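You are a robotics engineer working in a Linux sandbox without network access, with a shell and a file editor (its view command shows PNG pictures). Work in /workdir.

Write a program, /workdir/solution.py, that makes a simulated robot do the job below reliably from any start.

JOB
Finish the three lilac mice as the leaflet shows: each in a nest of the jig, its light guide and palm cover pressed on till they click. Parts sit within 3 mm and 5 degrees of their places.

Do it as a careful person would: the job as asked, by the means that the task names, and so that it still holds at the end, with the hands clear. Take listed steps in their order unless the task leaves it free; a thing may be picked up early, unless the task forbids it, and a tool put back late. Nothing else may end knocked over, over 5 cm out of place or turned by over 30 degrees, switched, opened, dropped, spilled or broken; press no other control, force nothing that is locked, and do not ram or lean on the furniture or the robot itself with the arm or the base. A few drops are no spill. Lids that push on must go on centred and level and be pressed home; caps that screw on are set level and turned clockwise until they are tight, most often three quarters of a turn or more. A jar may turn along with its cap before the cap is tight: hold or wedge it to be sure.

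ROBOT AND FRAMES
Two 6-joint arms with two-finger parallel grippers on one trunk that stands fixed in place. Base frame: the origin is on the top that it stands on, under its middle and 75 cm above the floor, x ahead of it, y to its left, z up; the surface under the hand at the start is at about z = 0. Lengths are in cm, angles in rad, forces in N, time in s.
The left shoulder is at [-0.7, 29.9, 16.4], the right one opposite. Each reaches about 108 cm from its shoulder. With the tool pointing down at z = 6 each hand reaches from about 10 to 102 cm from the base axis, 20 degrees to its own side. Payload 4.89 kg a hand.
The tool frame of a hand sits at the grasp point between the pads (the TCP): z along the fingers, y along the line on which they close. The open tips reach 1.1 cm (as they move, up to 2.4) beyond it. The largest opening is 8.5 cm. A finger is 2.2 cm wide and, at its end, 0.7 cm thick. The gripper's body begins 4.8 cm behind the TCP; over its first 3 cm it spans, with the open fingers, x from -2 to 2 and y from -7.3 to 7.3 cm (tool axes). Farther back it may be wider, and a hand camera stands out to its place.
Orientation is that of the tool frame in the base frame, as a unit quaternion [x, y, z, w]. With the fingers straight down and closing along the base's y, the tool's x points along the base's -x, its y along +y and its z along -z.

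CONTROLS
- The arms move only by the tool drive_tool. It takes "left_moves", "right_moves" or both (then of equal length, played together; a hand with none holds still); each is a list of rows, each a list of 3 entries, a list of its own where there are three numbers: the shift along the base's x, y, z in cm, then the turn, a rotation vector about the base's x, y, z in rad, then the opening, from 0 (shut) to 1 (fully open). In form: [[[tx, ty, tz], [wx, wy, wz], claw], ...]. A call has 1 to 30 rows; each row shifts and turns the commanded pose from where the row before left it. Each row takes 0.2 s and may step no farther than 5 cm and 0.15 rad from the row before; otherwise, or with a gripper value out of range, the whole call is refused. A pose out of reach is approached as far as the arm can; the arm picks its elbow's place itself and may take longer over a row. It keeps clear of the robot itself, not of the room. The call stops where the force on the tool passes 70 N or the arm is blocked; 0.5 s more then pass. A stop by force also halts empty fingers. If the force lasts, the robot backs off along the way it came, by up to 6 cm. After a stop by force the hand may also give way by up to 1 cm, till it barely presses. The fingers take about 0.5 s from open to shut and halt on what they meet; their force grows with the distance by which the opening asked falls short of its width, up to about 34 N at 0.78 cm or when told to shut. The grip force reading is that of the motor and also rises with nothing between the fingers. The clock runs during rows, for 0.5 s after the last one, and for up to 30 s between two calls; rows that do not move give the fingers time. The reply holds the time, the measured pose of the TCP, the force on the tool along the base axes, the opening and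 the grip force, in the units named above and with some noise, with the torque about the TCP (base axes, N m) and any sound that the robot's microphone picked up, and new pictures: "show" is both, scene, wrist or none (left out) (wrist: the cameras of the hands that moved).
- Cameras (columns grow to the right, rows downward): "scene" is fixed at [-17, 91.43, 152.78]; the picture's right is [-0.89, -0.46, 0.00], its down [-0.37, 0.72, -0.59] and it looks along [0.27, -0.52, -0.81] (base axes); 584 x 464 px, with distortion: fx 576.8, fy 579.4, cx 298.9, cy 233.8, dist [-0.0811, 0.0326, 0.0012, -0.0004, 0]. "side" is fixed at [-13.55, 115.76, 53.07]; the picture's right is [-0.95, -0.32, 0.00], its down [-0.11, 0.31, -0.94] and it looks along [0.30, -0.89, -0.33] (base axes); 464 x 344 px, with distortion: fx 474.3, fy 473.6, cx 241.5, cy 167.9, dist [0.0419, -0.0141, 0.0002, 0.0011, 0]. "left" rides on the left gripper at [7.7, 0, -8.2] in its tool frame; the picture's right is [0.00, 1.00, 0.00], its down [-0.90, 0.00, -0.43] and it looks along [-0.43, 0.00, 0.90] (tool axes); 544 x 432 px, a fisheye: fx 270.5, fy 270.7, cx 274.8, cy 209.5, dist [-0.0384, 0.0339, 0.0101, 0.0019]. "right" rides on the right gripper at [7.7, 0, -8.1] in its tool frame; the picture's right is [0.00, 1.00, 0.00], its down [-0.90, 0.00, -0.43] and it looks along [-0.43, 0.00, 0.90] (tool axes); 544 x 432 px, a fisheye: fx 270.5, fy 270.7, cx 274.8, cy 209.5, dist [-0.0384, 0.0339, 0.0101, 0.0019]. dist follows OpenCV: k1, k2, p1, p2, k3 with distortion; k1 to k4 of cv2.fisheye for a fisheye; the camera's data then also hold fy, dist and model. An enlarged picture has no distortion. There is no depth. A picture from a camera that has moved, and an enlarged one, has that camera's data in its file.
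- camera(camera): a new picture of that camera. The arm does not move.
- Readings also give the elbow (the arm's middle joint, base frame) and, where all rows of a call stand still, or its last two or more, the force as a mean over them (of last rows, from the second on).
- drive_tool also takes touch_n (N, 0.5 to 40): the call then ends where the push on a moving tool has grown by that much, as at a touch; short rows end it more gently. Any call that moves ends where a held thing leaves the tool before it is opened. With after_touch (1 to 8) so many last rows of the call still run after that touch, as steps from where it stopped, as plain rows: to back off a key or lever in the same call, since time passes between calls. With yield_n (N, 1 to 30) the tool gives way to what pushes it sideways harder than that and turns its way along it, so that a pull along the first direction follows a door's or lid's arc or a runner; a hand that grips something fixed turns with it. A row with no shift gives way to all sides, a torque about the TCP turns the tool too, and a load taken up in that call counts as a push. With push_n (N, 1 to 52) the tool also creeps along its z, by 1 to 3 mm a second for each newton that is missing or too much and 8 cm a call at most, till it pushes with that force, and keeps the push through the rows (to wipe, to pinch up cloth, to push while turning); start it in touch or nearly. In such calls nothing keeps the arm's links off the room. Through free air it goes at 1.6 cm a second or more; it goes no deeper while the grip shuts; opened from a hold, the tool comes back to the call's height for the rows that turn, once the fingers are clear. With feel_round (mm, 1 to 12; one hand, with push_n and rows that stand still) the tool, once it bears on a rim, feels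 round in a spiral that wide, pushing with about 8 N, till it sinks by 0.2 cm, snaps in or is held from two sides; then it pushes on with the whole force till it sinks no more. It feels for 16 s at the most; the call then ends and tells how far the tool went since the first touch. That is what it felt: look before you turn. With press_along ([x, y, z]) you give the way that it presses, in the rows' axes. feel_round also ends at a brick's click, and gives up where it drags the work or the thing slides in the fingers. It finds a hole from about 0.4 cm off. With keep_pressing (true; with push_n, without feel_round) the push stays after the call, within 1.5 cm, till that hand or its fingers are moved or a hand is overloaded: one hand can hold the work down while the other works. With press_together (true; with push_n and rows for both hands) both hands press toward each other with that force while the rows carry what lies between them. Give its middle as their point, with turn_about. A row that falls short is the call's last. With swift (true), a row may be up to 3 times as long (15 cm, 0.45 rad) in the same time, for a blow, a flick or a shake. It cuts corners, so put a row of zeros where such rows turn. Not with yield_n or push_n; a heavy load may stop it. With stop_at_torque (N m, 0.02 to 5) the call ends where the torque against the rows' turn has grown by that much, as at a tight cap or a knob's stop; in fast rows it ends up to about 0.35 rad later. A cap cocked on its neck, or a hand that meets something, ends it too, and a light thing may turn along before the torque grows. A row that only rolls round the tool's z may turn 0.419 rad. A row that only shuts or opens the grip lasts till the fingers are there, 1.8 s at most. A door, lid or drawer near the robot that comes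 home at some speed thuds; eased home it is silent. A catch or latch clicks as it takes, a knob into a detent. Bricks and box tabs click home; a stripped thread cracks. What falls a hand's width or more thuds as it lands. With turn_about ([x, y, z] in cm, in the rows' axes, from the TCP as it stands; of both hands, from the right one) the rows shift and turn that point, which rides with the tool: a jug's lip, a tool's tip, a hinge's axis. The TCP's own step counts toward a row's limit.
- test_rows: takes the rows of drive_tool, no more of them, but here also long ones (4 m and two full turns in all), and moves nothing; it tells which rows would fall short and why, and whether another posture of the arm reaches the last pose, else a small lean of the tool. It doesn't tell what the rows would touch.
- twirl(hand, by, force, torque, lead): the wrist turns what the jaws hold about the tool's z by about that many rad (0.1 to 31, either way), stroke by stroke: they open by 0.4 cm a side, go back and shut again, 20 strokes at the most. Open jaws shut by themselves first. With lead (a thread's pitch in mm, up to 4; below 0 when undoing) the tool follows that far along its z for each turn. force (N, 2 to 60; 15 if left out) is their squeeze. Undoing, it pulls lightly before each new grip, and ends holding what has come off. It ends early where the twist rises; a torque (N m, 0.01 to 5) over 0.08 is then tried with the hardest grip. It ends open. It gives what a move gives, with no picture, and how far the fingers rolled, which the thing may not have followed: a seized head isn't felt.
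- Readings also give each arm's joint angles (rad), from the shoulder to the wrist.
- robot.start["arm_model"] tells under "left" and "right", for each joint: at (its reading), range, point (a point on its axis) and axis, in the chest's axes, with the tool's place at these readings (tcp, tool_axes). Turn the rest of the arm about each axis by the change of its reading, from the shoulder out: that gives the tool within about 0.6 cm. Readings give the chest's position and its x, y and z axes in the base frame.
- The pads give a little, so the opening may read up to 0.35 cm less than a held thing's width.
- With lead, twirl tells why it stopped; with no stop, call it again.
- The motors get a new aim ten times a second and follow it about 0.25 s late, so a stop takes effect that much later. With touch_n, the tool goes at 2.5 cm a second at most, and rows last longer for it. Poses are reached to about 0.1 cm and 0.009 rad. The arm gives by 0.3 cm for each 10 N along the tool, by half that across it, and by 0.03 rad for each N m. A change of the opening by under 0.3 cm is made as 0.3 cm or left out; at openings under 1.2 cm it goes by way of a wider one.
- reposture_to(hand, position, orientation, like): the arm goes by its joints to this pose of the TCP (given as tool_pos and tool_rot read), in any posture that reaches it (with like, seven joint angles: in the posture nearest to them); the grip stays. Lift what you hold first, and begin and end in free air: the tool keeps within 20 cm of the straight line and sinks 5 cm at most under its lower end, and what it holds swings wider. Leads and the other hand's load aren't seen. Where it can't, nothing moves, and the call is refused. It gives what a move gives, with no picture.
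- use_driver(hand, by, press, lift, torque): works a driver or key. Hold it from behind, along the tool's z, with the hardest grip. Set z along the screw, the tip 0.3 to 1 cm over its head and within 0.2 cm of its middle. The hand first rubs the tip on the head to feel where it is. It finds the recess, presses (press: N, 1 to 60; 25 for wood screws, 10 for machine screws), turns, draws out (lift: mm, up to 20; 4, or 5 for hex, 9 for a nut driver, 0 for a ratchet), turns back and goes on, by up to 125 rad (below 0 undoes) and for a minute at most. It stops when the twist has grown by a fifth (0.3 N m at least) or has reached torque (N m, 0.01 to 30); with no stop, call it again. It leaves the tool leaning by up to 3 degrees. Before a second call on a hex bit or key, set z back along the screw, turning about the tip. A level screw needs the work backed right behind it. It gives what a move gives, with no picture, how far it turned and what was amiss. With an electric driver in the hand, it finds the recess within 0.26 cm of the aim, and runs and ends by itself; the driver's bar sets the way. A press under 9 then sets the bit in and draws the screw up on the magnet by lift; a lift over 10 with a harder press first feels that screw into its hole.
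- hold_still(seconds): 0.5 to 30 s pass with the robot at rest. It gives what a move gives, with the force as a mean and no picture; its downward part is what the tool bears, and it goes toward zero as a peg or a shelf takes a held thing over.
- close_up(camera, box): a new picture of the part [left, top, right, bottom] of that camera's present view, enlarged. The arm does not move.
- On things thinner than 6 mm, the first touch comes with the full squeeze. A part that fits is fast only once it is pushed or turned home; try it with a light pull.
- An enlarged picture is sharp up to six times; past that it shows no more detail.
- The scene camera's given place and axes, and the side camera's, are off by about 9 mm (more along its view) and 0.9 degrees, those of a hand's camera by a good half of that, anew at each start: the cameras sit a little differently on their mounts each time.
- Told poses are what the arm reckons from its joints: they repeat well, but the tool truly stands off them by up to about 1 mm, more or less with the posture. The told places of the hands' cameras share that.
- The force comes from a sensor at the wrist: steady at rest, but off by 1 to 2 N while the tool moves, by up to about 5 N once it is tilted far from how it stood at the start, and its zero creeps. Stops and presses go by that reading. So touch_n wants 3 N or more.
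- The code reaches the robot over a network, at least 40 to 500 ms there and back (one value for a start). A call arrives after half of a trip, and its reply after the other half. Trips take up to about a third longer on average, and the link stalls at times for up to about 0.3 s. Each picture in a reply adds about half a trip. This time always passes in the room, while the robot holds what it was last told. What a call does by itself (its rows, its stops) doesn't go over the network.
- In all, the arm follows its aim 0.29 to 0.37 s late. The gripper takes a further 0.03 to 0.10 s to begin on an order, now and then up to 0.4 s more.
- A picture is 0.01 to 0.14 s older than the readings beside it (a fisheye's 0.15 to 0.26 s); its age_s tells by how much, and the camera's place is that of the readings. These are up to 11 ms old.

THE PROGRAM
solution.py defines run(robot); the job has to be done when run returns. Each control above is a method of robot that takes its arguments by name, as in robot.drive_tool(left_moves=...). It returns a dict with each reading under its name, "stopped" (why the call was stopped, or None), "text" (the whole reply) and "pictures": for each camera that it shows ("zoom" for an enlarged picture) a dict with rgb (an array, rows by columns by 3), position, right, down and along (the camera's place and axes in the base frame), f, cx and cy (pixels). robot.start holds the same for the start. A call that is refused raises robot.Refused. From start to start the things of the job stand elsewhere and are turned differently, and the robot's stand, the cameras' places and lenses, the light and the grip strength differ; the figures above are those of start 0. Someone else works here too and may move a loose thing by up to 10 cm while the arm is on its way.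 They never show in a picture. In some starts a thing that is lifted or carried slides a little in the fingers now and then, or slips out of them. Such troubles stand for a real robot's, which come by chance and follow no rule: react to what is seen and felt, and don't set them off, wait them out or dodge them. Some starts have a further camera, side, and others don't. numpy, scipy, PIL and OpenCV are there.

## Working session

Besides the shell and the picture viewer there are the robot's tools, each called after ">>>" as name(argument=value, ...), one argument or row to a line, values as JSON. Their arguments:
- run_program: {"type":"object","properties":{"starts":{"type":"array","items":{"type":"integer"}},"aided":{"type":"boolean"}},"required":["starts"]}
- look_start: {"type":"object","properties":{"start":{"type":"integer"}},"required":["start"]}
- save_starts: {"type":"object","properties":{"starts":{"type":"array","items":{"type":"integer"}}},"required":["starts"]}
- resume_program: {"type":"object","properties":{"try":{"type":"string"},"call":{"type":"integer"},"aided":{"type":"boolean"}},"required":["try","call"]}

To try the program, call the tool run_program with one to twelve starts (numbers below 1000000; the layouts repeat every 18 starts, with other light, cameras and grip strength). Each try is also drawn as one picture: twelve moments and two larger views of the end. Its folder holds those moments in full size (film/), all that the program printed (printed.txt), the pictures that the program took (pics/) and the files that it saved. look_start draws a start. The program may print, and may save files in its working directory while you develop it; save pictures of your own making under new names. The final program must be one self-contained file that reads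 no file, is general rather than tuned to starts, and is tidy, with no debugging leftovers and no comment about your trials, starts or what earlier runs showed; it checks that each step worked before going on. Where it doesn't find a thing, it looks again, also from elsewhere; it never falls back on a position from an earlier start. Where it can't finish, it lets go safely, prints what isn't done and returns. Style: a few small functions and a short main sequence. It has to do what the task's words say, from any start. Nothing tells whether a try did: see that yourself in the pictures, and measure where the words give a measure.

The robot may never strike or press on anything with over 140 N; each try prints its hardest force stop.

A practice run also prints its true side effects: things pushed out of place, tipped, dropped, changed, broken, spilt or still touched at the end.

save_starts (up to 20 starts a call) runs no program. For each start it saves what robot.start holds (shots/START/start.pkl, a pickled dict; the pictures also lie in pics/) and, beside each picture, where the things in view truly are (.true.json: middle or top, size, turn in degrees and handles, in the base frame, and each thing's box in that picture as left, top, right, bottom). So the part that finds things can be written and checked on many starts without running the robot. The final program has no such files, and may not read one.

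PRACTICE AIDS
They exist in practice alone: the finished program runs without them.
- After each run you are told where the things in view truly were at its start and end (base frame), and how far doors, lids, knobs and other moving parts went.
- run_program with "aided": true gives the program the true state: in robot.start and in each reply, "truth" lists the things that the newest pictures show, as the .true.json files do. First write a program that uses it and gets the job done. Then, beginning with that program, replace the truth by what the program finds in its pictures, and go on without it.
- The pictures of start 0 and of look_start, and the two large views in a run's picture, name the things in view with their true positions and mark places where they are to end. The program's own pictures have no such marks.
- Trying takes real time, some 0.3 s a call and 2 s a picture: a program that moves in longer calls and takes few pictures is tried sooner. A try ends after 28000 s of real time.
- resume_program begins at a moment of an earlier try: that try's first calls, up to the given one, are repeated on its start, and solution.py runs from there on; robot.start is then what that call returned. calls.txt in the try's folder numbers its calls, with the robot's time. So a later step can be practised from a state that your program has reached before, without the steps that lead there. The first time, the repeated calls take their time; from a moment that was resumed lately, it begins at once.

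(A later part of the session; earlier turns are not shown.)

```bash
cd /workdir && ls && cat core.py
```

```text
__pycache__
arm.py
cal0.py
cfit.py
core.py
dev.py
main.py
mfit.py
mice.pkl
mont.py
off.py
pics
runs
shots
solution.py
spy.py
start0
t.py
tray.pkl
v
vis.py
"""Put three mice into the jig, then press a light guide and a palm cover onto each.

Lengths are in cm and angles in degrees. A pose is a 4x4 matrix in the base frame.
A mouse's frame lies on its foot, with x towards its rear; its parts' frames are parallel to it.
A hand's frame lies at the TCP, with z away from the fingertips and the camera on the -x side.
"""
from types import SimpleNamespace

import cv2
import numpy as np
from numpy.linalg import inv, norm
from scipy.ndimage import gaussian_filter1d
from scipy.spatial.transform import Rotation


# ---------------------------------------------------------------- poses

def rigid(position, rotation):
    pose = np.eye(4)
    pose[:3, :3], pose[:3, 3] = rotation.as_matrix(), position
    return pose


def frame(x=0, y=0, z=0, yaw=0, pitch=0, roll=0):
    return rigid([x, y, z], Rotation.from_euler("ZYX", [yaw, pitch, roll], degrees=True))


def numbers(pose):
    return np.r_[pose[:3, 3], Rotation.from_matrix(pose[:3, :3]).as_euler("ZYX", degrees=True)]


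def place(pose, points):
    return np.asarray(points, float) @ pose[:3, :3].T + pose[:3, 3]


def near(pose, other, distance, angle=180):
    gap = inv(other) @ pose
    return norm(gap[:3, 3]) < distance and np.degrees(Rotation.from_matrix(gap[:3, :3]).magnitude()) <= angle


# ---------------------------------------------------------------- what the things look like

def trace(points, step=0.25):
    """Cut a line into short segments. Seen from above, the stronger side of an edge is on its left."""
    points = np.asarray(points, float)
    cuts = [np.linspace(a, b, 1 + max(1, round(norm(b - a) / step))) for a, b in zip(points, points[1:])]
    return np.concatenate([np.stack([cut[:-1], cut[1:]], 1) for cut in cuts])


def mirrored(*lines):
    segments = np.concatenate([trace(line) for line in lines])
    return np.concatenate([segments, segments[:, ::-1] * [1, -1, 1]])


def arch(x, half_width, top, bottom):
    angle = np.linspace(0, np.pi, 25)
    across, up = np.cos(angle), np.abs(np.sin(angle))
    return np.c_[np.full(25, x), half_width * np.sign(across) * np.abs(across) ** 0.8, bottom + (top - bottom) * up ** 0.8]


def outline(view, pose, cloud):
    """The silhouette of a convex shell, without the chords that span its openings."""
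    corners = cloud[cv2.convexHull(np.float32(view.project(place(pose, cloud))), clockwise=True, returnPoints=False)[:, 0]]
    return np.concatenate([trace(pair, 0.2) for pair in zip(corners, np.roll(corners, -1, 0)) if norm(pair[0] - pair[1]) < 1.6])


def patch(xs, ys, z):
    return np.array([(x, y, z) for x in xs for y in ys], float)


NEST_YS = (-10, 0, 10)
JIG_MARKS = np.concatenate([trace(np.array([(-4, -.39, 0), (-1.6, -.39, 0), (-1.6, .39, 0), (-4, .39, 0), (-4, -.39, 0)])[::-1]
                                  + (0, y, 0)) for y in NEST_YS])
STRIP_XS = [-5.3, -4.5, -3.5, -2.5, -1.5, -0.5, 0.1]
MOUSE_LIGHT = mirrored(
    np.c_[STRIP_XS, [.46, .49, .52, .53, .54, .52, .49], [2.27, 2.54, 2.86, 3.12, 3.37, 3.61, 3.71]],
    np.c_[np.full(6, .27), [.6, 1.25, 2, 2.5, 2.85, 3.05], [3.75, 3.82, 3.74, 3.58, 3.40, 3.20]],
    [(2.645 + .178 * np.cos(a), .946 + .178 * np.sin(a), 3.09) for a in np.linspace(0, 2 * np.pi, 9)])
MOUSE_TINT = mirrored(
    np.c_[STRIP_XS, [1.07, 1.12, 1.16, 1.19, 1.19, 1.17, 1.16], [2.34, 2.61, 2.91, 3.18, 3.43, 3.65, 3.77]],
    [(-5.385, .35, 2.28), (-5.385, 1.05, 2.28)])
COVER_SHELL = np.concatenate([arch(*section) for section in [
    (-2.46, 3.28, 1.55, -.83), (-1.5, 3.30, 1.53, -.97), (-.5, 3.24, 1.33, -1.13), (.4, 2.94, .93, -1.27),
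    (1.2, 2.48, .42, -1.39), (1.8, 1.88, -.15, -1.48), (2.2, 1.28, -.68, -1.54), (2.46, .5, -1.21, -1.55)]])
COVER_RIM = trace(arch(-2.46, 3.13, 1.40, -.83)[5:-5])
COVER_LOGO = mirrored([(-.33, -.29, 1.28), (-.73, -.02, 1.40)])
GUIDE_BAND = np.concatenate([arch(x, 3.25, 1.15, -1.15) for x in (-.2, .2)])


def jig_edges(view, pose):
    return [("light", JIG_MARKS)]


def mouse_edges(view, pose):
    return [("light", MOUSE_LIGHT), ("tint", MOUSE_TINT)]


def guide_edges(view, pose):
    across = place(inv(pose), view.pose[:3, 3])[0]
    underside = trace(arch(0.2 * np.sign(across), 2.85, .42, -1.15)[3:-3][::-1 if across > 0 else 1])
    return [("tint", outline(view, pose, GUIDE_BAND))] + [("tint", underside)] * int(abs(across) > 0.2)


def cover_edges(view, pose):
    edges = [("tint", outline(view, pose, COVER_SHELL)), ("light", COVER_LOGO)]
    seen_from_front = place(inv(pose), view.pose[:3, 3])[0] < -4
    return edges + [("tint", COVER_RIM)] * int(seen_from_front)


# ---------------------------------------------------------------- pictures

def project(lens, camera, points):
    x, y, z = np.moveaxis(place(inv(camera), points), -1, 0)
    if lens.get("model") == "fisheye":
        angle = np.arctan2(np.hypot(x, y), z)
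        gain = angle * np.polyval([*lens["dist"][::-1], 1], angle ** 2) / (np.hypot(x, y) + 1e-9)
    else:
        gain = 1 / np.maximum(z, 1e-3)
    return np.stack([lens["cx"] + lens["f"] * gain * x, lens["cy"] + lens.get("fy", lens["f"]) * gain * y], -1)


def camera_axes(picture):
    return Rotation.from_matrix(np.transpose([picture[key] for key in ("right", "down", "along")]))


class View:
    def __init__(self, picture, pose, balance):
        self.lens, self.pose = picture, pose
        self.rgb = cv2.GaussianBlur(np.float32(picture["rgb"] * balance), (0, 0), 0.8)
        red, green, blue = cv2.split(self.rgb)
        self.planes = {"light": (red + green + blue) / 3, "tint": (red + blue) / 2 - green}

    def project(self, points, shift=np.eye(4)):
        return project(self.lens, self.pose @ shift, points)


def sample(image, pixels):
    return cv2.remap(image, np.float32(pixels), None, cv2.INTER_LINEAR, borderValue=(np.nan,) * 4)


def find_edges(view, shift, plane, segments, reach):
    """For each segment: the pixel of the best edge across it, and its normal in cm a pixel (NaN if there is none)."""
    ends = view.project(segments, shift)
    middle, along = ends.mean(1), ends[:, 1] - ends[:, 0]
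    normal = along[:, ::-1] * [1, -1] / (norm(along, axis=1, keepdims=True) + 1e-9)
    scale = view.lens["f"] / norm(segments.mean(1) - view.pose[:3, 3], axis=1)
    half = int(reach * np.median(scale)) + 2
    steps = np.arange(-half - 5, half + 6)
    profile = sample(view.planes[plane], middle[:, None] + steps[:, None] * normal[:, None])
    slope = np.nan_to_num(gaussian_filter1d(profile, 1.2, order=1))[:, 5:-5]
    peak = 1 + np.argmax(slope[:, 1:-1] * (1 - 0.5 * (steps[6:-6] / half) ** 2), axis=1)
    before, top, after = np.take_along_axis(slope, peak[:, None] + [-1, 0, 1], 1).T
    offset = peak - half + np.clip((after - before) / np.maximum(2 * (2 * top - before - after), 1e-6), -1, 1)
    scale[top < max(1.0, 0.25 * np.median(top))] = np.nan
    return middle + offset[:, None] * normal, normal / scale[:, None]


def fit(views, edges, pose, slack, reach=0.8, mount_slack=(0,) * 6):
    """Shift a pose, and the camera's mount, within their slack till the model's edges lie on the pictures' edges."""
    slack, state = np.r_[slack, mount_slack], np.zeros(12)

    def unpack(state):
        return pose @ frame(*(state * slack)[:6]), frame(*(state * slack)[6:])

    def errors(state):
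        now, shift = unpack(state)
        return np.concatenate([((view.project(place(now, points), shift) - pixels) * normals).sum(1)
                               for view, points, pixels, normals in matches])

    free = np.flatnonzero(slack)
    for reach in np.geomspace(reach, 0.1, 7):
        now, shift = unpack(state)
        matches = [(view, segments.mean(1), *find_edges(view, shift, plane, place(now, segments), reach))
                   for view in views for plane, segments in edges(view, now)]
        error = errors(state)
        jacobian = np.nan_to_num([errors(state + 1e-3 * np.eye(12)[i]) - error for i in free]) * 1e3
        error, step = np.nan_to_num(error), np.zeros(len(free))
        for _ in range(4):
            weighted = jacobian / (0.07 ** 2 * (1 + ((error + step @ jacobian) / (0.3 * reach)) ** 2) ** 2)
            step = -np.linalg.solve(weighted @ jacobian.T + np.eye(len(free)), weighted @ error + state[free])
        state[free] += step
    now, shift = unpack(state)
    tolerance = max(0.04, 0.8 * norm(now[:3, 3] - views[0].pose[:3, 3]) / views[0].lens["f"])
    return SimpleNamespace(pose=now, shift=shift, match=np.mean(np.abs(errors(state)) < tolerance))


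CELL = 0.25
BENCH = np.stack(np.meshgrid(np.arange(-8, 72, CELL), np.arange(-72, 92, CELL), indexing="ij"), -1)


def colour_map(view, colour, z):
    """Which cells of the level plane at a height show a colour."""
    red, green, blue = cv2.split(sample(view.rgb, view.project(np.dstack([BENCH, np.full(BENCH.shape[:2], z)]))))
    light, tint = (red + green + blue) / 3, (red + blue) / 2 - green
    rosy = (tint > 0.08 * light + 4) & (red > green)
    return {"lilac": rosy & (blue > 1.04 * red),
            "pink": cv2.dilate(np.uint8(rosy & (blue < 1.1 * red)), np.ones((2, 2))) > 0,
            "black": (light < 80) & (green < 1.3 * red + 8),
            "grey": (light > 70) & (np.abs(tint) < 0.07 * light) & (red < 1.05 * blue) & (blue < 1.4 * red),
            "mark": light < 0.72 * cv2.morphologyEx(np.nan_to_num(light), cv2.MORPH_CLOSE, np.ones((7, 7)))}[colour]


def search(view, patches, yaws):
    """Poses on the bench at which a pattern of coloured patches shows, the best first."""
    maps = [colour_map(view, colour, points[0, 2]) == shows for colour, shows, points in patches]
    cells, found = np.argwhere(maps[0]), []
    for yaw in yaws:
        offsets = [np.int32(np.round(place(frame(yaw=yaw), points)[:, :2] / CELL)) for _, _, points in patches]
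        at, score = cells - offsets[0][0], np.ones(len(cells))
        for layer, offset in zip(maps, offsets):
            index = np.clip(at[:, None] + offset, 0, np.array(layer.shape) - 1)
            share = layer[index[..., 0], index[..., 1]].mean(1)
            at, score = at[share > 0.5], (score * share)[share > 0.5]
        found.append(np.c_[score, BENCH[0, 0] + at * CELL, np.full(len(at), yaw)])
    found, poses = np.concatenate(found), []
    while len(found) and len(poses) < 10:
        best = found[found[:, 0].argmax()]
        around = norm(found[:, 1:3] - best[1:3], axis=1) < 4
        ties = found[around & (found[:, 0] > 0.97 * best[0]) & (np.abs(found[:, 3] - best[3]) < 25)].mean(0)
        poses.append((best[0], frame(*ties[1:3], 0, ties[3])))
        found = found[~around]
    return poses
```

```bash
cd /workdir && cat arm.py && cat spy.py && cat off.py && cat t.py && cat solution.py
```

```text
# ---------------------------------------------------------------- an arm

class Trouble(Exception):
    """A step did not work."""


LANE_X, CARRY_Z, HIGH_Z = 32, 10.5, 38
WRIST_LENGTH, WRIST_OFFSET = 27, 13.3
STILL = [0, 0, 0]


class Arm:
    def __init__(self, robot, side):
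        self.robot, self.side, self.sign = robot, side, 1 if side == "left" else -1
        self.base = np.add(robot.start["chest position"], robot.start["arm_model"][side]["point"][0])[:2]
        self.read(robot.start)
        self.lens = robot.start["pictures"][side]
        self.eye = inv(self.pose) @ rigid(self.pose[:3, 3], camera_axes(self.lens))
        self.mount = inv(self.pose @ self.eye) @ rigid(self.lens["position"], camera_axes(self.lens))
        self.balance, self.claw, self.parked = np.ones(3), 1.0, False

    def read(self, reply):
        tool = rigid(reply[self.side + "_tool_pos"], Rotation.from_quat(reply[self.side + "_tool_rot"]))
        self.pose = tool @ frame(pitch=180)
        self.force, self.width = np.array(reply[self.side + "_ft_force"]), reply[self.side + "_width"]
        return reply

    def heading(self, at):
        """The yaw at which the last joint is in the middle of its range."""
        x, y = place(frame(*at), [0, 0, WRIST_LENGTH])[:2] - self.base
        return np.degrees(np.arctan2(y, x) + self.sign * np.arcsin(min(1, WRIST_OFFSET / np.hypot(x, y))))

    def unwound(self, pose):
        at = numbers(pose)
        at[3] -= 360 * round((at[3] - self.heading(at)) / 360)
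        return at

    def route(self, start, goal):
        """Way points that keep long moves, and their turning, in the free lane between the robot and the leaflet."""
        start, goal = self.unwound(start), self.unwound(goal)
        if norm(goal[:2] - start[:2]) < 12 and abs(goal[3] - start[3]) < 45:
            return [goal]
        stops = [np.r_[x, at[1], max(at[2], CARRY_Z), at[3:]]
                 for at, x in ((start, start[0]), (start, LANE_X), (goal, LANE_X), (goal, goal[0]))]
        for at in stops[1:3]:
            at[3] = np.clip(at[3], self.heading(at) - 165, self.heading(at) + 165)
        return stops + [goal]

    def rows(self, stops, shift=3.5, turn=7.5):
        track = [self.unwound(self.pose)]
        for stop in stops:
            gap = np.abs(stop - track[-1])
            count = int(np.ceil(max(norm(gap[:3]) / shift, gap[3:].sum() / turn, 1)))
            track += list(np.linspace(track[-1], stop, count + 1)[1:])
        poses = [frame(*at) for at in track]
        return [[(b - a)[:3, 3].tolist(), Rotation.from_matrix(b[:3, :3] @ a[:3, :3].T).as_rotvec().tolist(), self.claw]
                for a, b in zip(poses, poses[1:])]

    def reaches(self, *goals):
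        stops = [stop for a, b in zip((self.pose,) + goals, goals) for stop in self.route(a, b)]
        for turn in (45, 90):
            rows = self.rows(stops, 100, turn)
            if len(rows) <= 30:
                break
        try:
            return "fall short" not in self.robot.test_rows(**{self.side + "_moves": rows})["text"]
        except self.robot.Refused:
            return False

    def drive(self, rows, **options):
        rows = rows + [[STILL, STILL, self.claw]] * 3
        for first in range(0, len(rows), 30):
            reply = self.read(self.robot.drive_tool(**{self.side + "_moves": rows[first:first + 30]}, **options))
            if reply["stopped"]:
                break
        return reply

    def follow(self, stops):
        reply = self.drive(self.rows(stops))
        if reply["stopped"]:
            raise Trouble(f"the {self.side} arm was stopped: {reply['stopped']}")

    def move(self, goal):
        self.follow(self.route(self.pose, goal))

    def grip(self, claw):
        self.claw = claw
        self.drive([[STILL, STILL, claw]])

    def rise(self, height):
        at = self.unwound(self.pose)
        at[2] = max(at[2], height)
        self.follow([at])

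    def swing(self, angles):
        return [np.r_[self.base + 40 * np.array([np.cos(a), self.sign * np.sin(a)]), HIGH_Z, self.sign * np.degrees(a) / 2, 0, 0]
                for a in np.radians(angles)]

    def park(self):
        """Swing the arm round to its own side, where the other one has the whole table."""
        if not self.parked:
            self.rise(HIGH_Z)
            self.move(frame(*self.swing([0])[0]))
            self.follow(self.swing([40, 80, 120]))
            self.parked = True

    def unpark(self):
        if self.parked:
            self.follow(self.swing([80, 40, 0]))
            self.parked = False

    def look(self, centre=None, radius=None):
        """The whole picture of the hand's camera, or a close-up of what lies round a point."""
        if centre is None:
            picture = self.robot.camera(camera=self.side)["pictures"][self.side]
        else:
            camera = self.pose @ self.eye @ self.mount
            pixel = project(self.lens, camera, centre)
            half = max(46, self.lens["f"] * np.arctan2(radius, norm(centre - camera[:3, 3])))
            size = np.array(self.lens["rgb"].shape[1::-1]) - 1
            box = np.r_[np.clip(pixel - half, 0, size - 92), np.clip(pixel + half, 92, size)]
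            picture = self.robot.close_up(camera=self.side, box=[int(edge) for edge in box])["pictures"]["zoom"]
        return View(picture, rigid(self.pose[:3, 3], camera_axes(picture)) @ self.mount, self.balance)
import pickle,time,numpy as np
class Spy:
    """records pictures and short notes of every call"""
    def __init__(s,r): s._r=r; s.start=r.start; s.Refused=r.Refused; s.pics=[]; s.n=0; s.truth=r.start.get('truth'); s.f=open('spy.txt','w'); s.tag=''; s.last=r.start
    def note(s,*a): print(s.n,*a,file=s.f,flush=True)
    def __getattr__(s,name):
        def call(**k):
            s.n+=1; r=getattr(s._r,name)(**k)
            if name=='test_rows': s.note('  test',r['text'][:150].replace('\n',' ')); return r
            if 'left_tool_pos' in r: s.last=r
            if r.get('truth'): s.truth=r['truth']
            for c,p in (r.get('pictures') or {}).items(): s.pics.append(dict(n=s.n,h=k.get('camera',c),pic=p,truth=r.get('truth'),tag=s.tag,reply={a:b for a,b in s.last.items() if a not in('pictures','text','truth','arm_model')}))
            if name=='drive_tool':
                h='left' if 'left_moves' in k else 'right'
                extra=' '.join(l for l in r['text'].split('\n') if not l.startswith(('left_','right_','chest','time','left joints','right joints','truth')))
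                s.note('  ',h[0],len(k[h+'_moves']),{a:b for a,b in k.items() if 'moves' not in a} or '','t',r['time'],'p',r[h+'_tool_pos'],'F',r[h+'_ft_force'],'w',r[h+'_width'],'g',r[h+'_grasp_force'],extra[:160])
            return r
        return call
    def dump(s): pickle.dump(s.pics,open('log.pkl','wb'))
from core import *
import pickle,glob,vis,time
from mont import mont
np.set_printoptions(suppress=True,linewidth=200,precision=2)
def MT(m): return rigid(m[:3],Rotation.from_rotvec(m[3:6]).inv())
def told(p): return rigid(p['position'],camera_axes(p))
def load(run,cal=True):
    V=[]
    for e in pickle.load(open(glob.glob(f'/workdir/runs/{run:03d}_*/log.pkl')[0],'rb')):
        v=View(e['pic'],told(e['pic'])@(MT(vis.M0[e['h']]) if e['h'] in vis.M0 and cal else np.eye(4)),1.0); v.e=e; V.append(v)
    return V
def draw(v,edges=None,pose=None,k=1,im=None,shift=np.eye(4)):
    if im is None: im=cv2.resize(np.ascontiguousarray(np.uint8(v.lens['rgb'])[...,::-1]),None,fx=k,fy=k,interpolation=cv2.INTER_CUBIC)
    if edges:
        for plane,s in edges(v,pose):
            px,n=find_edges(v,shift,plane,place(pose,s),.1); q=v.project(place(pose,s.mean(1)),shift); e=abs(((q-px)*n).sum(1))
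            for p,ee in zip(q,e): cv2.circle(im,tuple(np.int32(np.clip(p+.5,-999,999)*k*16-8)),20,(0,255,0) if ee<.04 else (0,0,255),-1,cv2.LINE_AA,4)
    return im
def pics(d):
    L=pickle.load(open(glob.glob(f'/workdir/runs/{d}*/log.pkl')[0],'rb')); V=[]
    for e in L:
        v=View(e['pic'],e['pose'] if 'pose' in e else told(e['pic']),e.get('balance',1.0)); v.e=e; V.append(v)
    return V
def hand(v):
    r=v.e['reply']; h=v.e['h']; return rigid(r[h+'_tool_pos'],Rotation.from_quat(r[h+'_tool_rot']))@frame(pitch=180)
from off import *
import json
PAT=dict(
jig=([("mark",True,patch([-2.8,-3.6,-2],NEST_YS,1)),("grey",True,patch([0,3,5],NEST_YS,1)),("grey",True,patch([-8.5,8.5],range(-14,15,4),1)),("grey",False,patch([-11,11],range(-14,15,4),1))],range(-20,21,2)),
mouse=([("lilac",True,patch([-2,-.5,-1.2,-3,-4,-4.8],[-2.1,2.1],3)),("black",True,patch([1.2,2,3,4],[-1.8,0,1.8],2.6)),("lilac",False,patch([-4.5,-3.5,-2.5,-1.5,-.5],[-.5,.5],3.1)),("lilac",False,np.r_[patch([-5,-3,-1],[-4.2,4.2],2.3),patch([-7.3],[-2,0,2],2.3)])],range(0,360,8)),
guide=([("pink",True,patch([0],[0,-.8,.8,-1.6,1.6,-2.2,2.2],2.3)),("pink",False,np.r_[patch([-1.8,1.8],[-2,0,2],2.3),patch([0],[-4.2,4.2],2.3)]),("lilac",False,patch([-1,1],[-2,0,2],2.3))],range(-90,90,6)),
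cover=([("lilac",True,patch([0,-1.6,-.8,.8,1.5],[0,-.6,.6],2.2)),("lilac",True,np.r_[patch([-1.8,-.8,.2],[-2.4,2.4],1.8)]),("lilac",False,np.r_[patch([-3.4],[-2,0,2],1.6),patch([-1.5,.5],[-4.1,4.1],1.6),patch([2.6],[-2.7,2.7],1.6),patch([3.4],[0],1.6)])],range(0,360,15)))
ED=dict(jig=(jig_edges,frame(z=1)),mouse=(mouse_edges,frame()),guide=(guide_edges,frame(z=1.6)),cover=(cover_edges,frame(z=1.6,pitch=-9)))
mice=pickle.load(open('mice.pkl','rb')); tray=pickle.load(open('tray.pkl','rb'))
def test(v,lay):
    C,G=tray[lay]; g=G[0] if lay!=15 else (18.8,-28.8,0)
    TR=dict(jig=[(g[0]+8.2,g[1]+23.8,0)],mouse=mice[lay],cover=C,guide=[(g[0]+8.2*k,g[1],0) for k in range(3)]); out=''
    for k,(p,y) in PAT.items():
        t=time.time(); out+=' | '+k[0]
        for sc,T in search(v,p,y):
            n=numbers(T); tr=min(TR[k],key=lambda t:np.hypot(*(n[:2]-t[:2]))); d=np.hypot(*(n[:2]-tr[:2]))
            RS=[frame()]+([frame(y=.7),frame(y=-.7)] if k=='mouse' else [frame(yaw=a) for a in(40,-40)] if k=='cover' else [])
            f=max((fit([v],ED[k][0],T@ED[k][1]@r,[1,1,.3,10,1,1]) for r in RS),key=lambda f:f.match); m=numbers(f.pose)
            out+=f" {sc:.2f}/{f.match:.2f}"+(f"({(n[3]-tr[2]+180)%360-180:.0f},{(m[3]-tr[2]+180)%360-180:.0f})" if d<2.5 else f"F[{n[0]:.0f},{n[1]:.0f}]")
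    print(lay,out)
for v in pics('018'):
    if v.e['tag']=='survey': t=time.time(); test(v,15); print(time.time()-t)
for s in[0,1,2,3,4,6,8,9,12,17,20,26,35,53,86,125,170]:
    S=pickle.load(open(f'shots/{s}/start.pkl','rb'))
    for h in('left','right'): p=S['pictures'][h]; test(View(p,told(p),1.0),s%18)
import sys; sys.path.insert(0,'/workdir')
from main import *
from spy import Spy
def run(robot):
    R=Spy(robot); L,Q=Arm(R,'left'),Arm(R,'right')
    g=[t['centre'] for t in robot.start['truth'] if 'guide' in t['name']]
    def cal(A):
        g=[t['centre'] for t in R.truth if 'guide' in t['name']]; print(g)
        jig=frame(np.mean([c[0] for c in g]),g[0][1]+23.8,1); R.tag='cal'
        for y,h,yaw,pitch in[(0,16,0,25),(0,16,0,-10),(-10,5,0,0),(10,5,0,0),(0,5,0,0),(0,5,90,0),(0,5,-90,0),(0,16,-90,0),(0,16,90,0),(0,7,0,25),(0,7,0,-20),(0,16,0,0)]:
            mark=jig@frame(-2.7,y); pose=mark@frame(0,0,0,yaw,pitch)@frame(z=h)
            if A.reaches(pose): A.move(pose); A.look(mark[:3,3],13 if h>10 else 3)
            else: print('no',y,h,yaw,pitch)
        return jig
    try:
        L.rise(HIGH_Z); Q.rise(HIGH_Z); L.park()
        for y in(-35,-8): Q.move(frame(32,y,38,0,25)); R.tag='survey'; Q.look()
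        cal(Q); Q.park(); L.unpark()
        for y in(45,8): L.move(frame(32,y,38,0,25)); R.tag='survey'; L.look()
        cal(L)
    finally: R.dump()
```

View /workdir/start0/pics/000_scene.png

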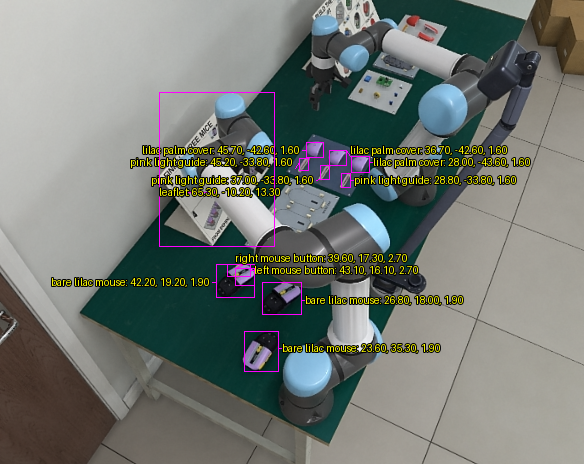

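```bash
cd /workdir && ls runs v | head -80; cat dev.py; cat shots/0/pics/000_scene.true.json | head -c 2500
```

```text
runs:
002_start15
003_start0
004_start0
005_start0
006_start0
007_start0
008_start0
009_start0
010_start0
011_start0
012_start0
014_start14
015_start14
016_start14
017_start18
017_start19
017_start20
017_start21
017_start22
017_start23
017_start24
017_start25
017_start26
018_start33

v:
a.png
b.png
c.png
import numpy as np, cv2, pickle, json
from scipy.spatial.transform import Rotation as Rot
DOWN=np.array([[-1,0,0],[0,1,0],[0,0,-1.]])
def Rz(a): return Rot.from_euler('z',a,degrees=True).as_matrix()
def Ry(a): return Rot.from_euler('y',a,degrees=True).as_matrix()
def Rx(a): return Rot.from_euler('x',a,degrees=True).as_matrix()
def tiltyaw(R):
    z=-R[:,2]; ax=np.cross([0,0,1],z); n=np.linalg.norm(ax); t=ax/max(n,1e-9)*np.arctan2(n,z[2])
    M=Rot.from_rotvec(-t).as_matrix()@R@DOWN.T
    return t,np.degrees(np.arctan2(M[1,0],M[0,0]))
def azim(h,p):
    sg=1 if h=='left' else -1; d=np.array(p[:2])-[6,42*sg]
    return np.degrees(np.arctan2(d[1],d[0])+sg*np.arcsin(min(1,13.3/np.hypot(*d))))
class Dev:
    def __init__(s,robot):
        s.r=robot; s.last=dict(robot.start); s.claw={h:robot.start[h+'_width']/8.5 for h in('left','right')}; s.log=[]
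        s.truth=robot.start.get('truth')
    def upd(s,r):
        s.last.update(r)
        if r.get('truth'): s.truth=r['truth']
        return r
    def pose(s,h): return np.array(s.last[h+'_tool_pos']),Rot.from_quat(s.last[h+'_tool_rot']).as_matrix()
    def rows(s,h,p,R=None,claw=None,step=4.0,ast=0.14):
        p0,R0=s.pose(h)
        if R is None:R=R0
        if claw is not None: s.claw[h]=claw
        p=np.array(p,float); d=p-p0
        def split(R,p):
            t,y=tiltyaw(R); b=azim(h,p); return t,b+(y-b+180)%360-180
        t0,y0=split(R0,p0); t1,y1=split(R,p)
        n=int(max(1,np.ceil(np.linalg.norm(d)/step),np.ceil((np.radians(abs(y1-y0))+np.linalg.norm(t1-t0))/ast)))
        Rs=[Rot.from_rotvec(t0+(t1-t0)*k/n).as_matrix()@Rz(y0+(y1-y0)*k/n)@DOWN for k in range(n+1)]
        return [[(d/n).tolist(),Rot.from_matrix(b@a.T).as_rotvec().tolist(),float(min(1,s.claw[h]))] for a,b in zip(Rs,Rs[1:])]
    def go(s,h,p,R=None,claw=None,step=4.0,**k):
        rows=s.rows(h,p,R,claw,step)
        for i in range(0,len(rows),30):
            r=s.upd(s.r.drive_tool(**{h+'_moves':rows[i:i+30]},**k))
            if r['stopped']: break
        return r
    def grip(s,h,claw,**k):
        s.claw[h]=claw
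        return s.upd(s.r.drive_tool(**{h+'_moves':[[[0,0,0],[0,0,0],claw]]},**k))
    def cam(s,h):
        r=s.r.camera(camera=h); s.rec(h,r['pictures'][h],r); return r['pictures'][h]
    def zoom(s,h,box):
        r=s.r.close_up(camera=h,box=[int(b) for b in box]); s.rec(h,r['pictures']['zoom'],r); return r['pictures']['zoom']
    def rec(s,h,pic,r):
        if r.get('truth'): s.truth=r['truth']
        s.log.append(dict(h=h,pic=pic,pose=s.pose(h) if h in('left','right') else None,truth=r.get('truth'),width=s.last.get(h+'_width')))
    def dump(s): pickle.dump(s.log,open('log.pkl','wb'))
    def aim(s,h,target,dist,R,**k):
        """camera axis through target"""
        c=np.array([7.7,0,-8.15]); al=np.array([-0.4315,0,0.9022])
        return s.go(h,np.array(target)-R@(c+al*dist),R,**k)
    def zoom_at(s,h,P,span):
        pic=s.cam(h) if False else None
        p,R=s.pose(h)
        c=p+R@np.array([7.7,0,-8.15]); M=np.array([[0,1,0],[-.9022,0,-.4315],[-.4315,0,.9022]])@R.T
        q=M@(np.array(P)-c); r=np.hypot(q[0],q[1]); th=np.arctan2(r,q[2]); f=s.r.start['pictures'].get(h,dict(f=270.5,cx=274.8,cy=209.5))
        u=f['cx']+f['f']*th*q[0]/max(r,1e-9); v=f['cy']+f['f']*th*q[1]/max(r,1e-9)
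        w=max(46,f['f']*span/2/np.linalg.norm(q))
        return s.zoom(h,[max(0,u-w),max(0,v-w),min(543,u+w),min(431,v+w)])
def brief(r,h,tag=''):
    extra=[l for l in r['text'].split('\n') if not l.startswith(('left_','right_','chest','time','left joints','right joints'))]
    print(tag,'t',r['time'],'p',r[h+'_tool_pos'],'F',r[h+'_ft_force'],'T',r[h+'_torque'],'w',r[h+'_width'],'g',r[h+'_grasp_force'],'|',str(r['stopped'])[:20],'|',' '.join(extra)[:110])
def things(d,name): return [(t['centre'],t.get('yaw'),t.get('tilt')) for t in d.truth if name in t['name']] if isinstance(d.truth,list) else d.truth
def tr(d,name,near):
    L=[t for t in d.truth if name in t['name'] and 'size' in t]
    if not L: return None
    t=min(L,key=lambda t:np.linalg.norm(np.array(t['centre'][:2])-near[:2])); return t['centre'],t['yaw'],t['tilt']
def rel(d,h,v,n=1,claw=None,w=(0,0,0),still=0,**k):
    if claw is not None: d.claw[h]=claw
    c=min(1,d.claw[h])
    return d.upd(d.r.drive_tool(**{h+'_moves':[[(np.array(v)/n).tolist(),(np.array(w)/n).tolist(),c]]*n+[[[0,0,0],[0,0,0],c]]*still},**k))
{"time_s": 0.0, "things": [{"name": "bare lilac mouse", "centre": [26.8, 18.0, 1.9], "size": [6.6, 12.6, 3.9], "yaw": -22.0, "tilt": 0, "foot_top_z": [0.0, 3.9], "box": [262, 282, 301, 314]}, {"name": "bare lilac mouse", "centre": [42.2, 19.2, 1.9], "size": [6.6, 12.6, 3.9], "yaw": -19.0, "tilt": 0, "foot_top_z": [0.0, 3.9], "box": [216, 264, 254, 297]}, {"name": "bare lilac mouse", "centre": [23.6, 35.3, 1.9], "size": [6.6, 12.6, 3.9], "yaw": 176.0, "tilt": 0, "foot_top_z": [0.0, 3.9], "box": [244, 331, 278, 371]}, {"name": "pink light guide", "centre": [28.8, -33.8, 1.6], "size": [6.5, 0.4, 2.3], "yaw": -90.0, "tilt": 0, "foot_top_z": [0.4, 2.8], "box": [341, 173, 350, 187]}, {"name": "lilac palm cover",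 "centre": [28.0, -43.6, 1.6], "size": [6.6, 4.9, 3.1], "yaw": -89.0, "tilt": 9, "foot_top_z": [-0.3, 3.5], "box": [351, 156, 369, 172]}, {"name": "pink light guide", "centre": [37.0, -33.8, 1.6], "size": [6.5, 0.4, 2.3], "yaw": -90.0, "tilt": 0, "foot_top_z": [0.4, 2.8], "box": [320, 165, 329, 179]}, {"name": "lilac palm cover", "centre": [36.7, -42.6, 1.6], "size": [6.6, 4.9, 3.1], "yaw": -92.0, "tilt": 9, "foot_top_z": [-0.3, 3.5], "box": [329, 150, 346, 165]}, {"name": "pink light guide", "centre": [45.2, -33.8, 1.6], "size": [6.5, 0.4, 2.3], "yaw": -90.0, "tilt": 0, "foot_top_z": [0.4, 2.8], "box": [299, 158, 308, 170]}, {"name": "lilac palm cover", "centre": [45.7, -42.6, 1.6], "size": [6.6, 4.9, 3.1], "yaw": -82.0, "tilt": 9, "foot_top_z": [-0.3, 3.5], "box": [306, 142, 323, 157]}, {"name": "left mouse button", "centre": [43.1, 16.1, 2.7], "handles": [[42.3, 14.7, 2.7]], "moves": "turns", "axis": [0.94, -0.33, 0.0], "pivot": [42.3, 19.5, 3.4], "now": -0.0, "shut_open": [0.0, 1.0], "box": [227, 264, 250, 276]}, {"name": "yellow speed button", "centre": [41.9, 18.3, 3.4], "moves": "slides", "axis": [0.0, 0.0, -1.0], "now": -0.0, "shut_open": [0.0, 0.1]}, {"name": "scroll wheel", "centre": [41.1, 16.0, 2.4], "moves": "turns", "axis": [0.94, -0.33, 0.0], "pivot": [41.1, 16.0, 2.4], "now": -0.0, "shut_open": [0.0, 360.0]}, {"name": "yellow thumb button", "centre": [44.7, 17.0, 2.2], "moves": "slides", "axis": [-0.94, 0.33, 0.0], "now": -0.0, "shut_open": [0.0, 0.1]}, {"name": "leaflet", "centre": [65.3, -10.2, 13.3], "size": [42.0, 19.3, 26.5], "yaw": -90.0, "tilt": 0, "foot_top_z": [0.0, 26.5], "box": [159, 92, 274, 246]}, {"name": "right mouse button", "centre": [39.6, 17.3, 2.7], "handles": [[39.3, 15.7, 2.7]], "moves": "turns", "axis": [0.94, -0.33,
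```

```bash
cd /workdir && for d in runs/00[3-9]* runs/01[0-2]* runs/018*; do echo $d $(ls $d/pics | wc -l); done; cat mont.py; ls runs/012_start0 runs/012_start0/pics runs/011_start0/pics runs/010_start0/pics | grep -v json | tr '\n' ' '
```

```text
runs/003_start0 48
runs/004_start0 80
runs/005_start0 68
runs/006_start0 34
runs/007_start0 38
runs/008_start0 8
runs/009_start0 0
runs/010_start0 14
runs/011_start0 20
runs/012_start0 12
runs/018_start33 64
import sys,cv2,numpy as np
def mont(files,out,cols,scale=1.0,labels=None):
    ims=[cv2.imread(f) if isinstance(f,str) else f for f in files]
    ims=[cv2.resize(i,None,fx=scale,fy=scale,interpolation=cv2.INTER_CUBIC if scale>1 else cv2.INTER_AREA) for i in ims]
    h=max(i.shape[0] for i in ims);w=max(i.shape[1] for i in ims)
    rows=(len(ims)+cols-1)//cols
    M=np.zeros((rows*h,cols*w,3),np.uint8)
    for k,i in enumerate(ims):
        M[k//cols*h:k//cols*h+i.shape[0],k%cols*w:k%cols*w+i.shape[1]]=i
        t=labels[k] if labels else (files[k][-28:] if isinstance(files[k],str) else str(k))
        cv2.putText(M,t,(k%cols*w+3,k//cols*h+14),0,0.45,(0,255,255),1)
    cv2.imwrite(out,M)
if __name__=='__main__':
    mont(sys.argv[4:],sys.argv[1],int(sys.argv[2]),float(sys.argv[3]))
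runs/010_start0/pics: 063_zoom.png 070_zoom.png 073_zoom.png 075_zoom.png 079_zoom.png 100_zoom.png 102_zoom.png  runs/011_start0/pics: 106_zoom.png 108_zoom.png 110_zoom.png 114_zoom.png 115_zoom.png 118_zoom.png 132_zoom.png 135_zoom.png 137_zoom.png 138_zoom.png  runs/012_start0: calls.txt film film.png log.pkl pics printed.txt solution.py  runs/012_start0/pics: 139_zoom.png 143_zoom.png 145_zoom.png 168_zoom.png 170_zoom.png 171_zoom.png ls: cannot access 'runs/009_start0/pics': No such file or directory
```

```bash
cd /workdir && python3 mont.py v/a.png 4 0.6 runs/010_start0/pics/*zoom.png runs/011_start0/pics/{106,110,118,132,137}_zoom.png && python3 mont.py v/b.png 3 0.8 runs/012_start0/pics/*zoom.png; cat runs/012_start0/solution.py; cat runs/011_start0/solution.py
```

```text
import sys; sys.path.insert(0,'/workdir')
from dev import *
def run(robot):
    d=Dev(robot); h='right'; N=np.array([41,-10,4])
    rel(d,'left',[-2,6,-1],2)
    def look(): d.zoom_at('left',N,10); print('   ',tr(d,'cover',N),tr(d,'lilac mouse',N))
    d.go(h,[41.3,-10.1,9],DOWN,claw=0); d.grip(h,0); look()
    r=rel(d,h,[0,0,-2.5],15,touch_n=4); brief(r,h,'down'); look()
    for k in range(20):
        r=rel(d,h,[0,0,-.1]); brief(r,h,'press')
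        if r['right_ft_force'][2]>42: break
    look()
    rel(d,h,[0,0,6],2,claw=1); look();d.zoom(h,[140,130,410,400])
    d.dump()
import sys; sys.path.insert(0,'/workdir')
from dev import *
def run(robot):
    d=Dev(robot); h='right'; d.claw[h]=0; N=np.array([41,-10,4])
    def look(): d.zoom_at('left',N,10); print('   ',tr(d,'cover',N),tr(d,'lilac mouse',N))
    C=np.array([36.78,-42.72,1.6]); Rc=Rz(-2)@Ry(-9)
    T=Rz(-2)@DOWN; p=C+Rz(-2)@[-1.2,0,0]; p[2]=.55+1.75
    d.go(h,p+[0,0,10],T,claw=.92); d.go(h,p,T); d.zoom(h,[140,130,410,400]); brief(d.grip(h,0),h,'grip'); print(tr(d,'cover',C)); d.zoom(h,[140,130,410,400])
    p=d.pose(h)[0]; rel(d,h,[0,0,10],4); d.zoom(h,[140,130,410,400]); print(tr(d,'cover',C))
    S=np.array([37.62+3.8,-9.95,3.35]); p2=S+Rc.T@(p-C); T2=Rc.T@T; print(p2)
    d.go(h,p2+[0,0,6],T2); d.go(h,p2+[.1,0,1.2],T2); d.zoom(h,[140,130,410,400]); look()
    r=rel(d,h,[0,0,-1.5],15,touch_n=4); brief(r,h,'down'); look()
    for k in range(12):
        r=rel(d,h,[0,0,-.1]); brief(r,h,'press')
        if r['right_ft_force'][2]>30: break
    look()
    r=d.grip(h,.9); brief(r,h,'open'); look()
    rel(d,h,[0,0,6],2); look();d.zoom(h,[140,130,410,400])
    d.dump()
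```

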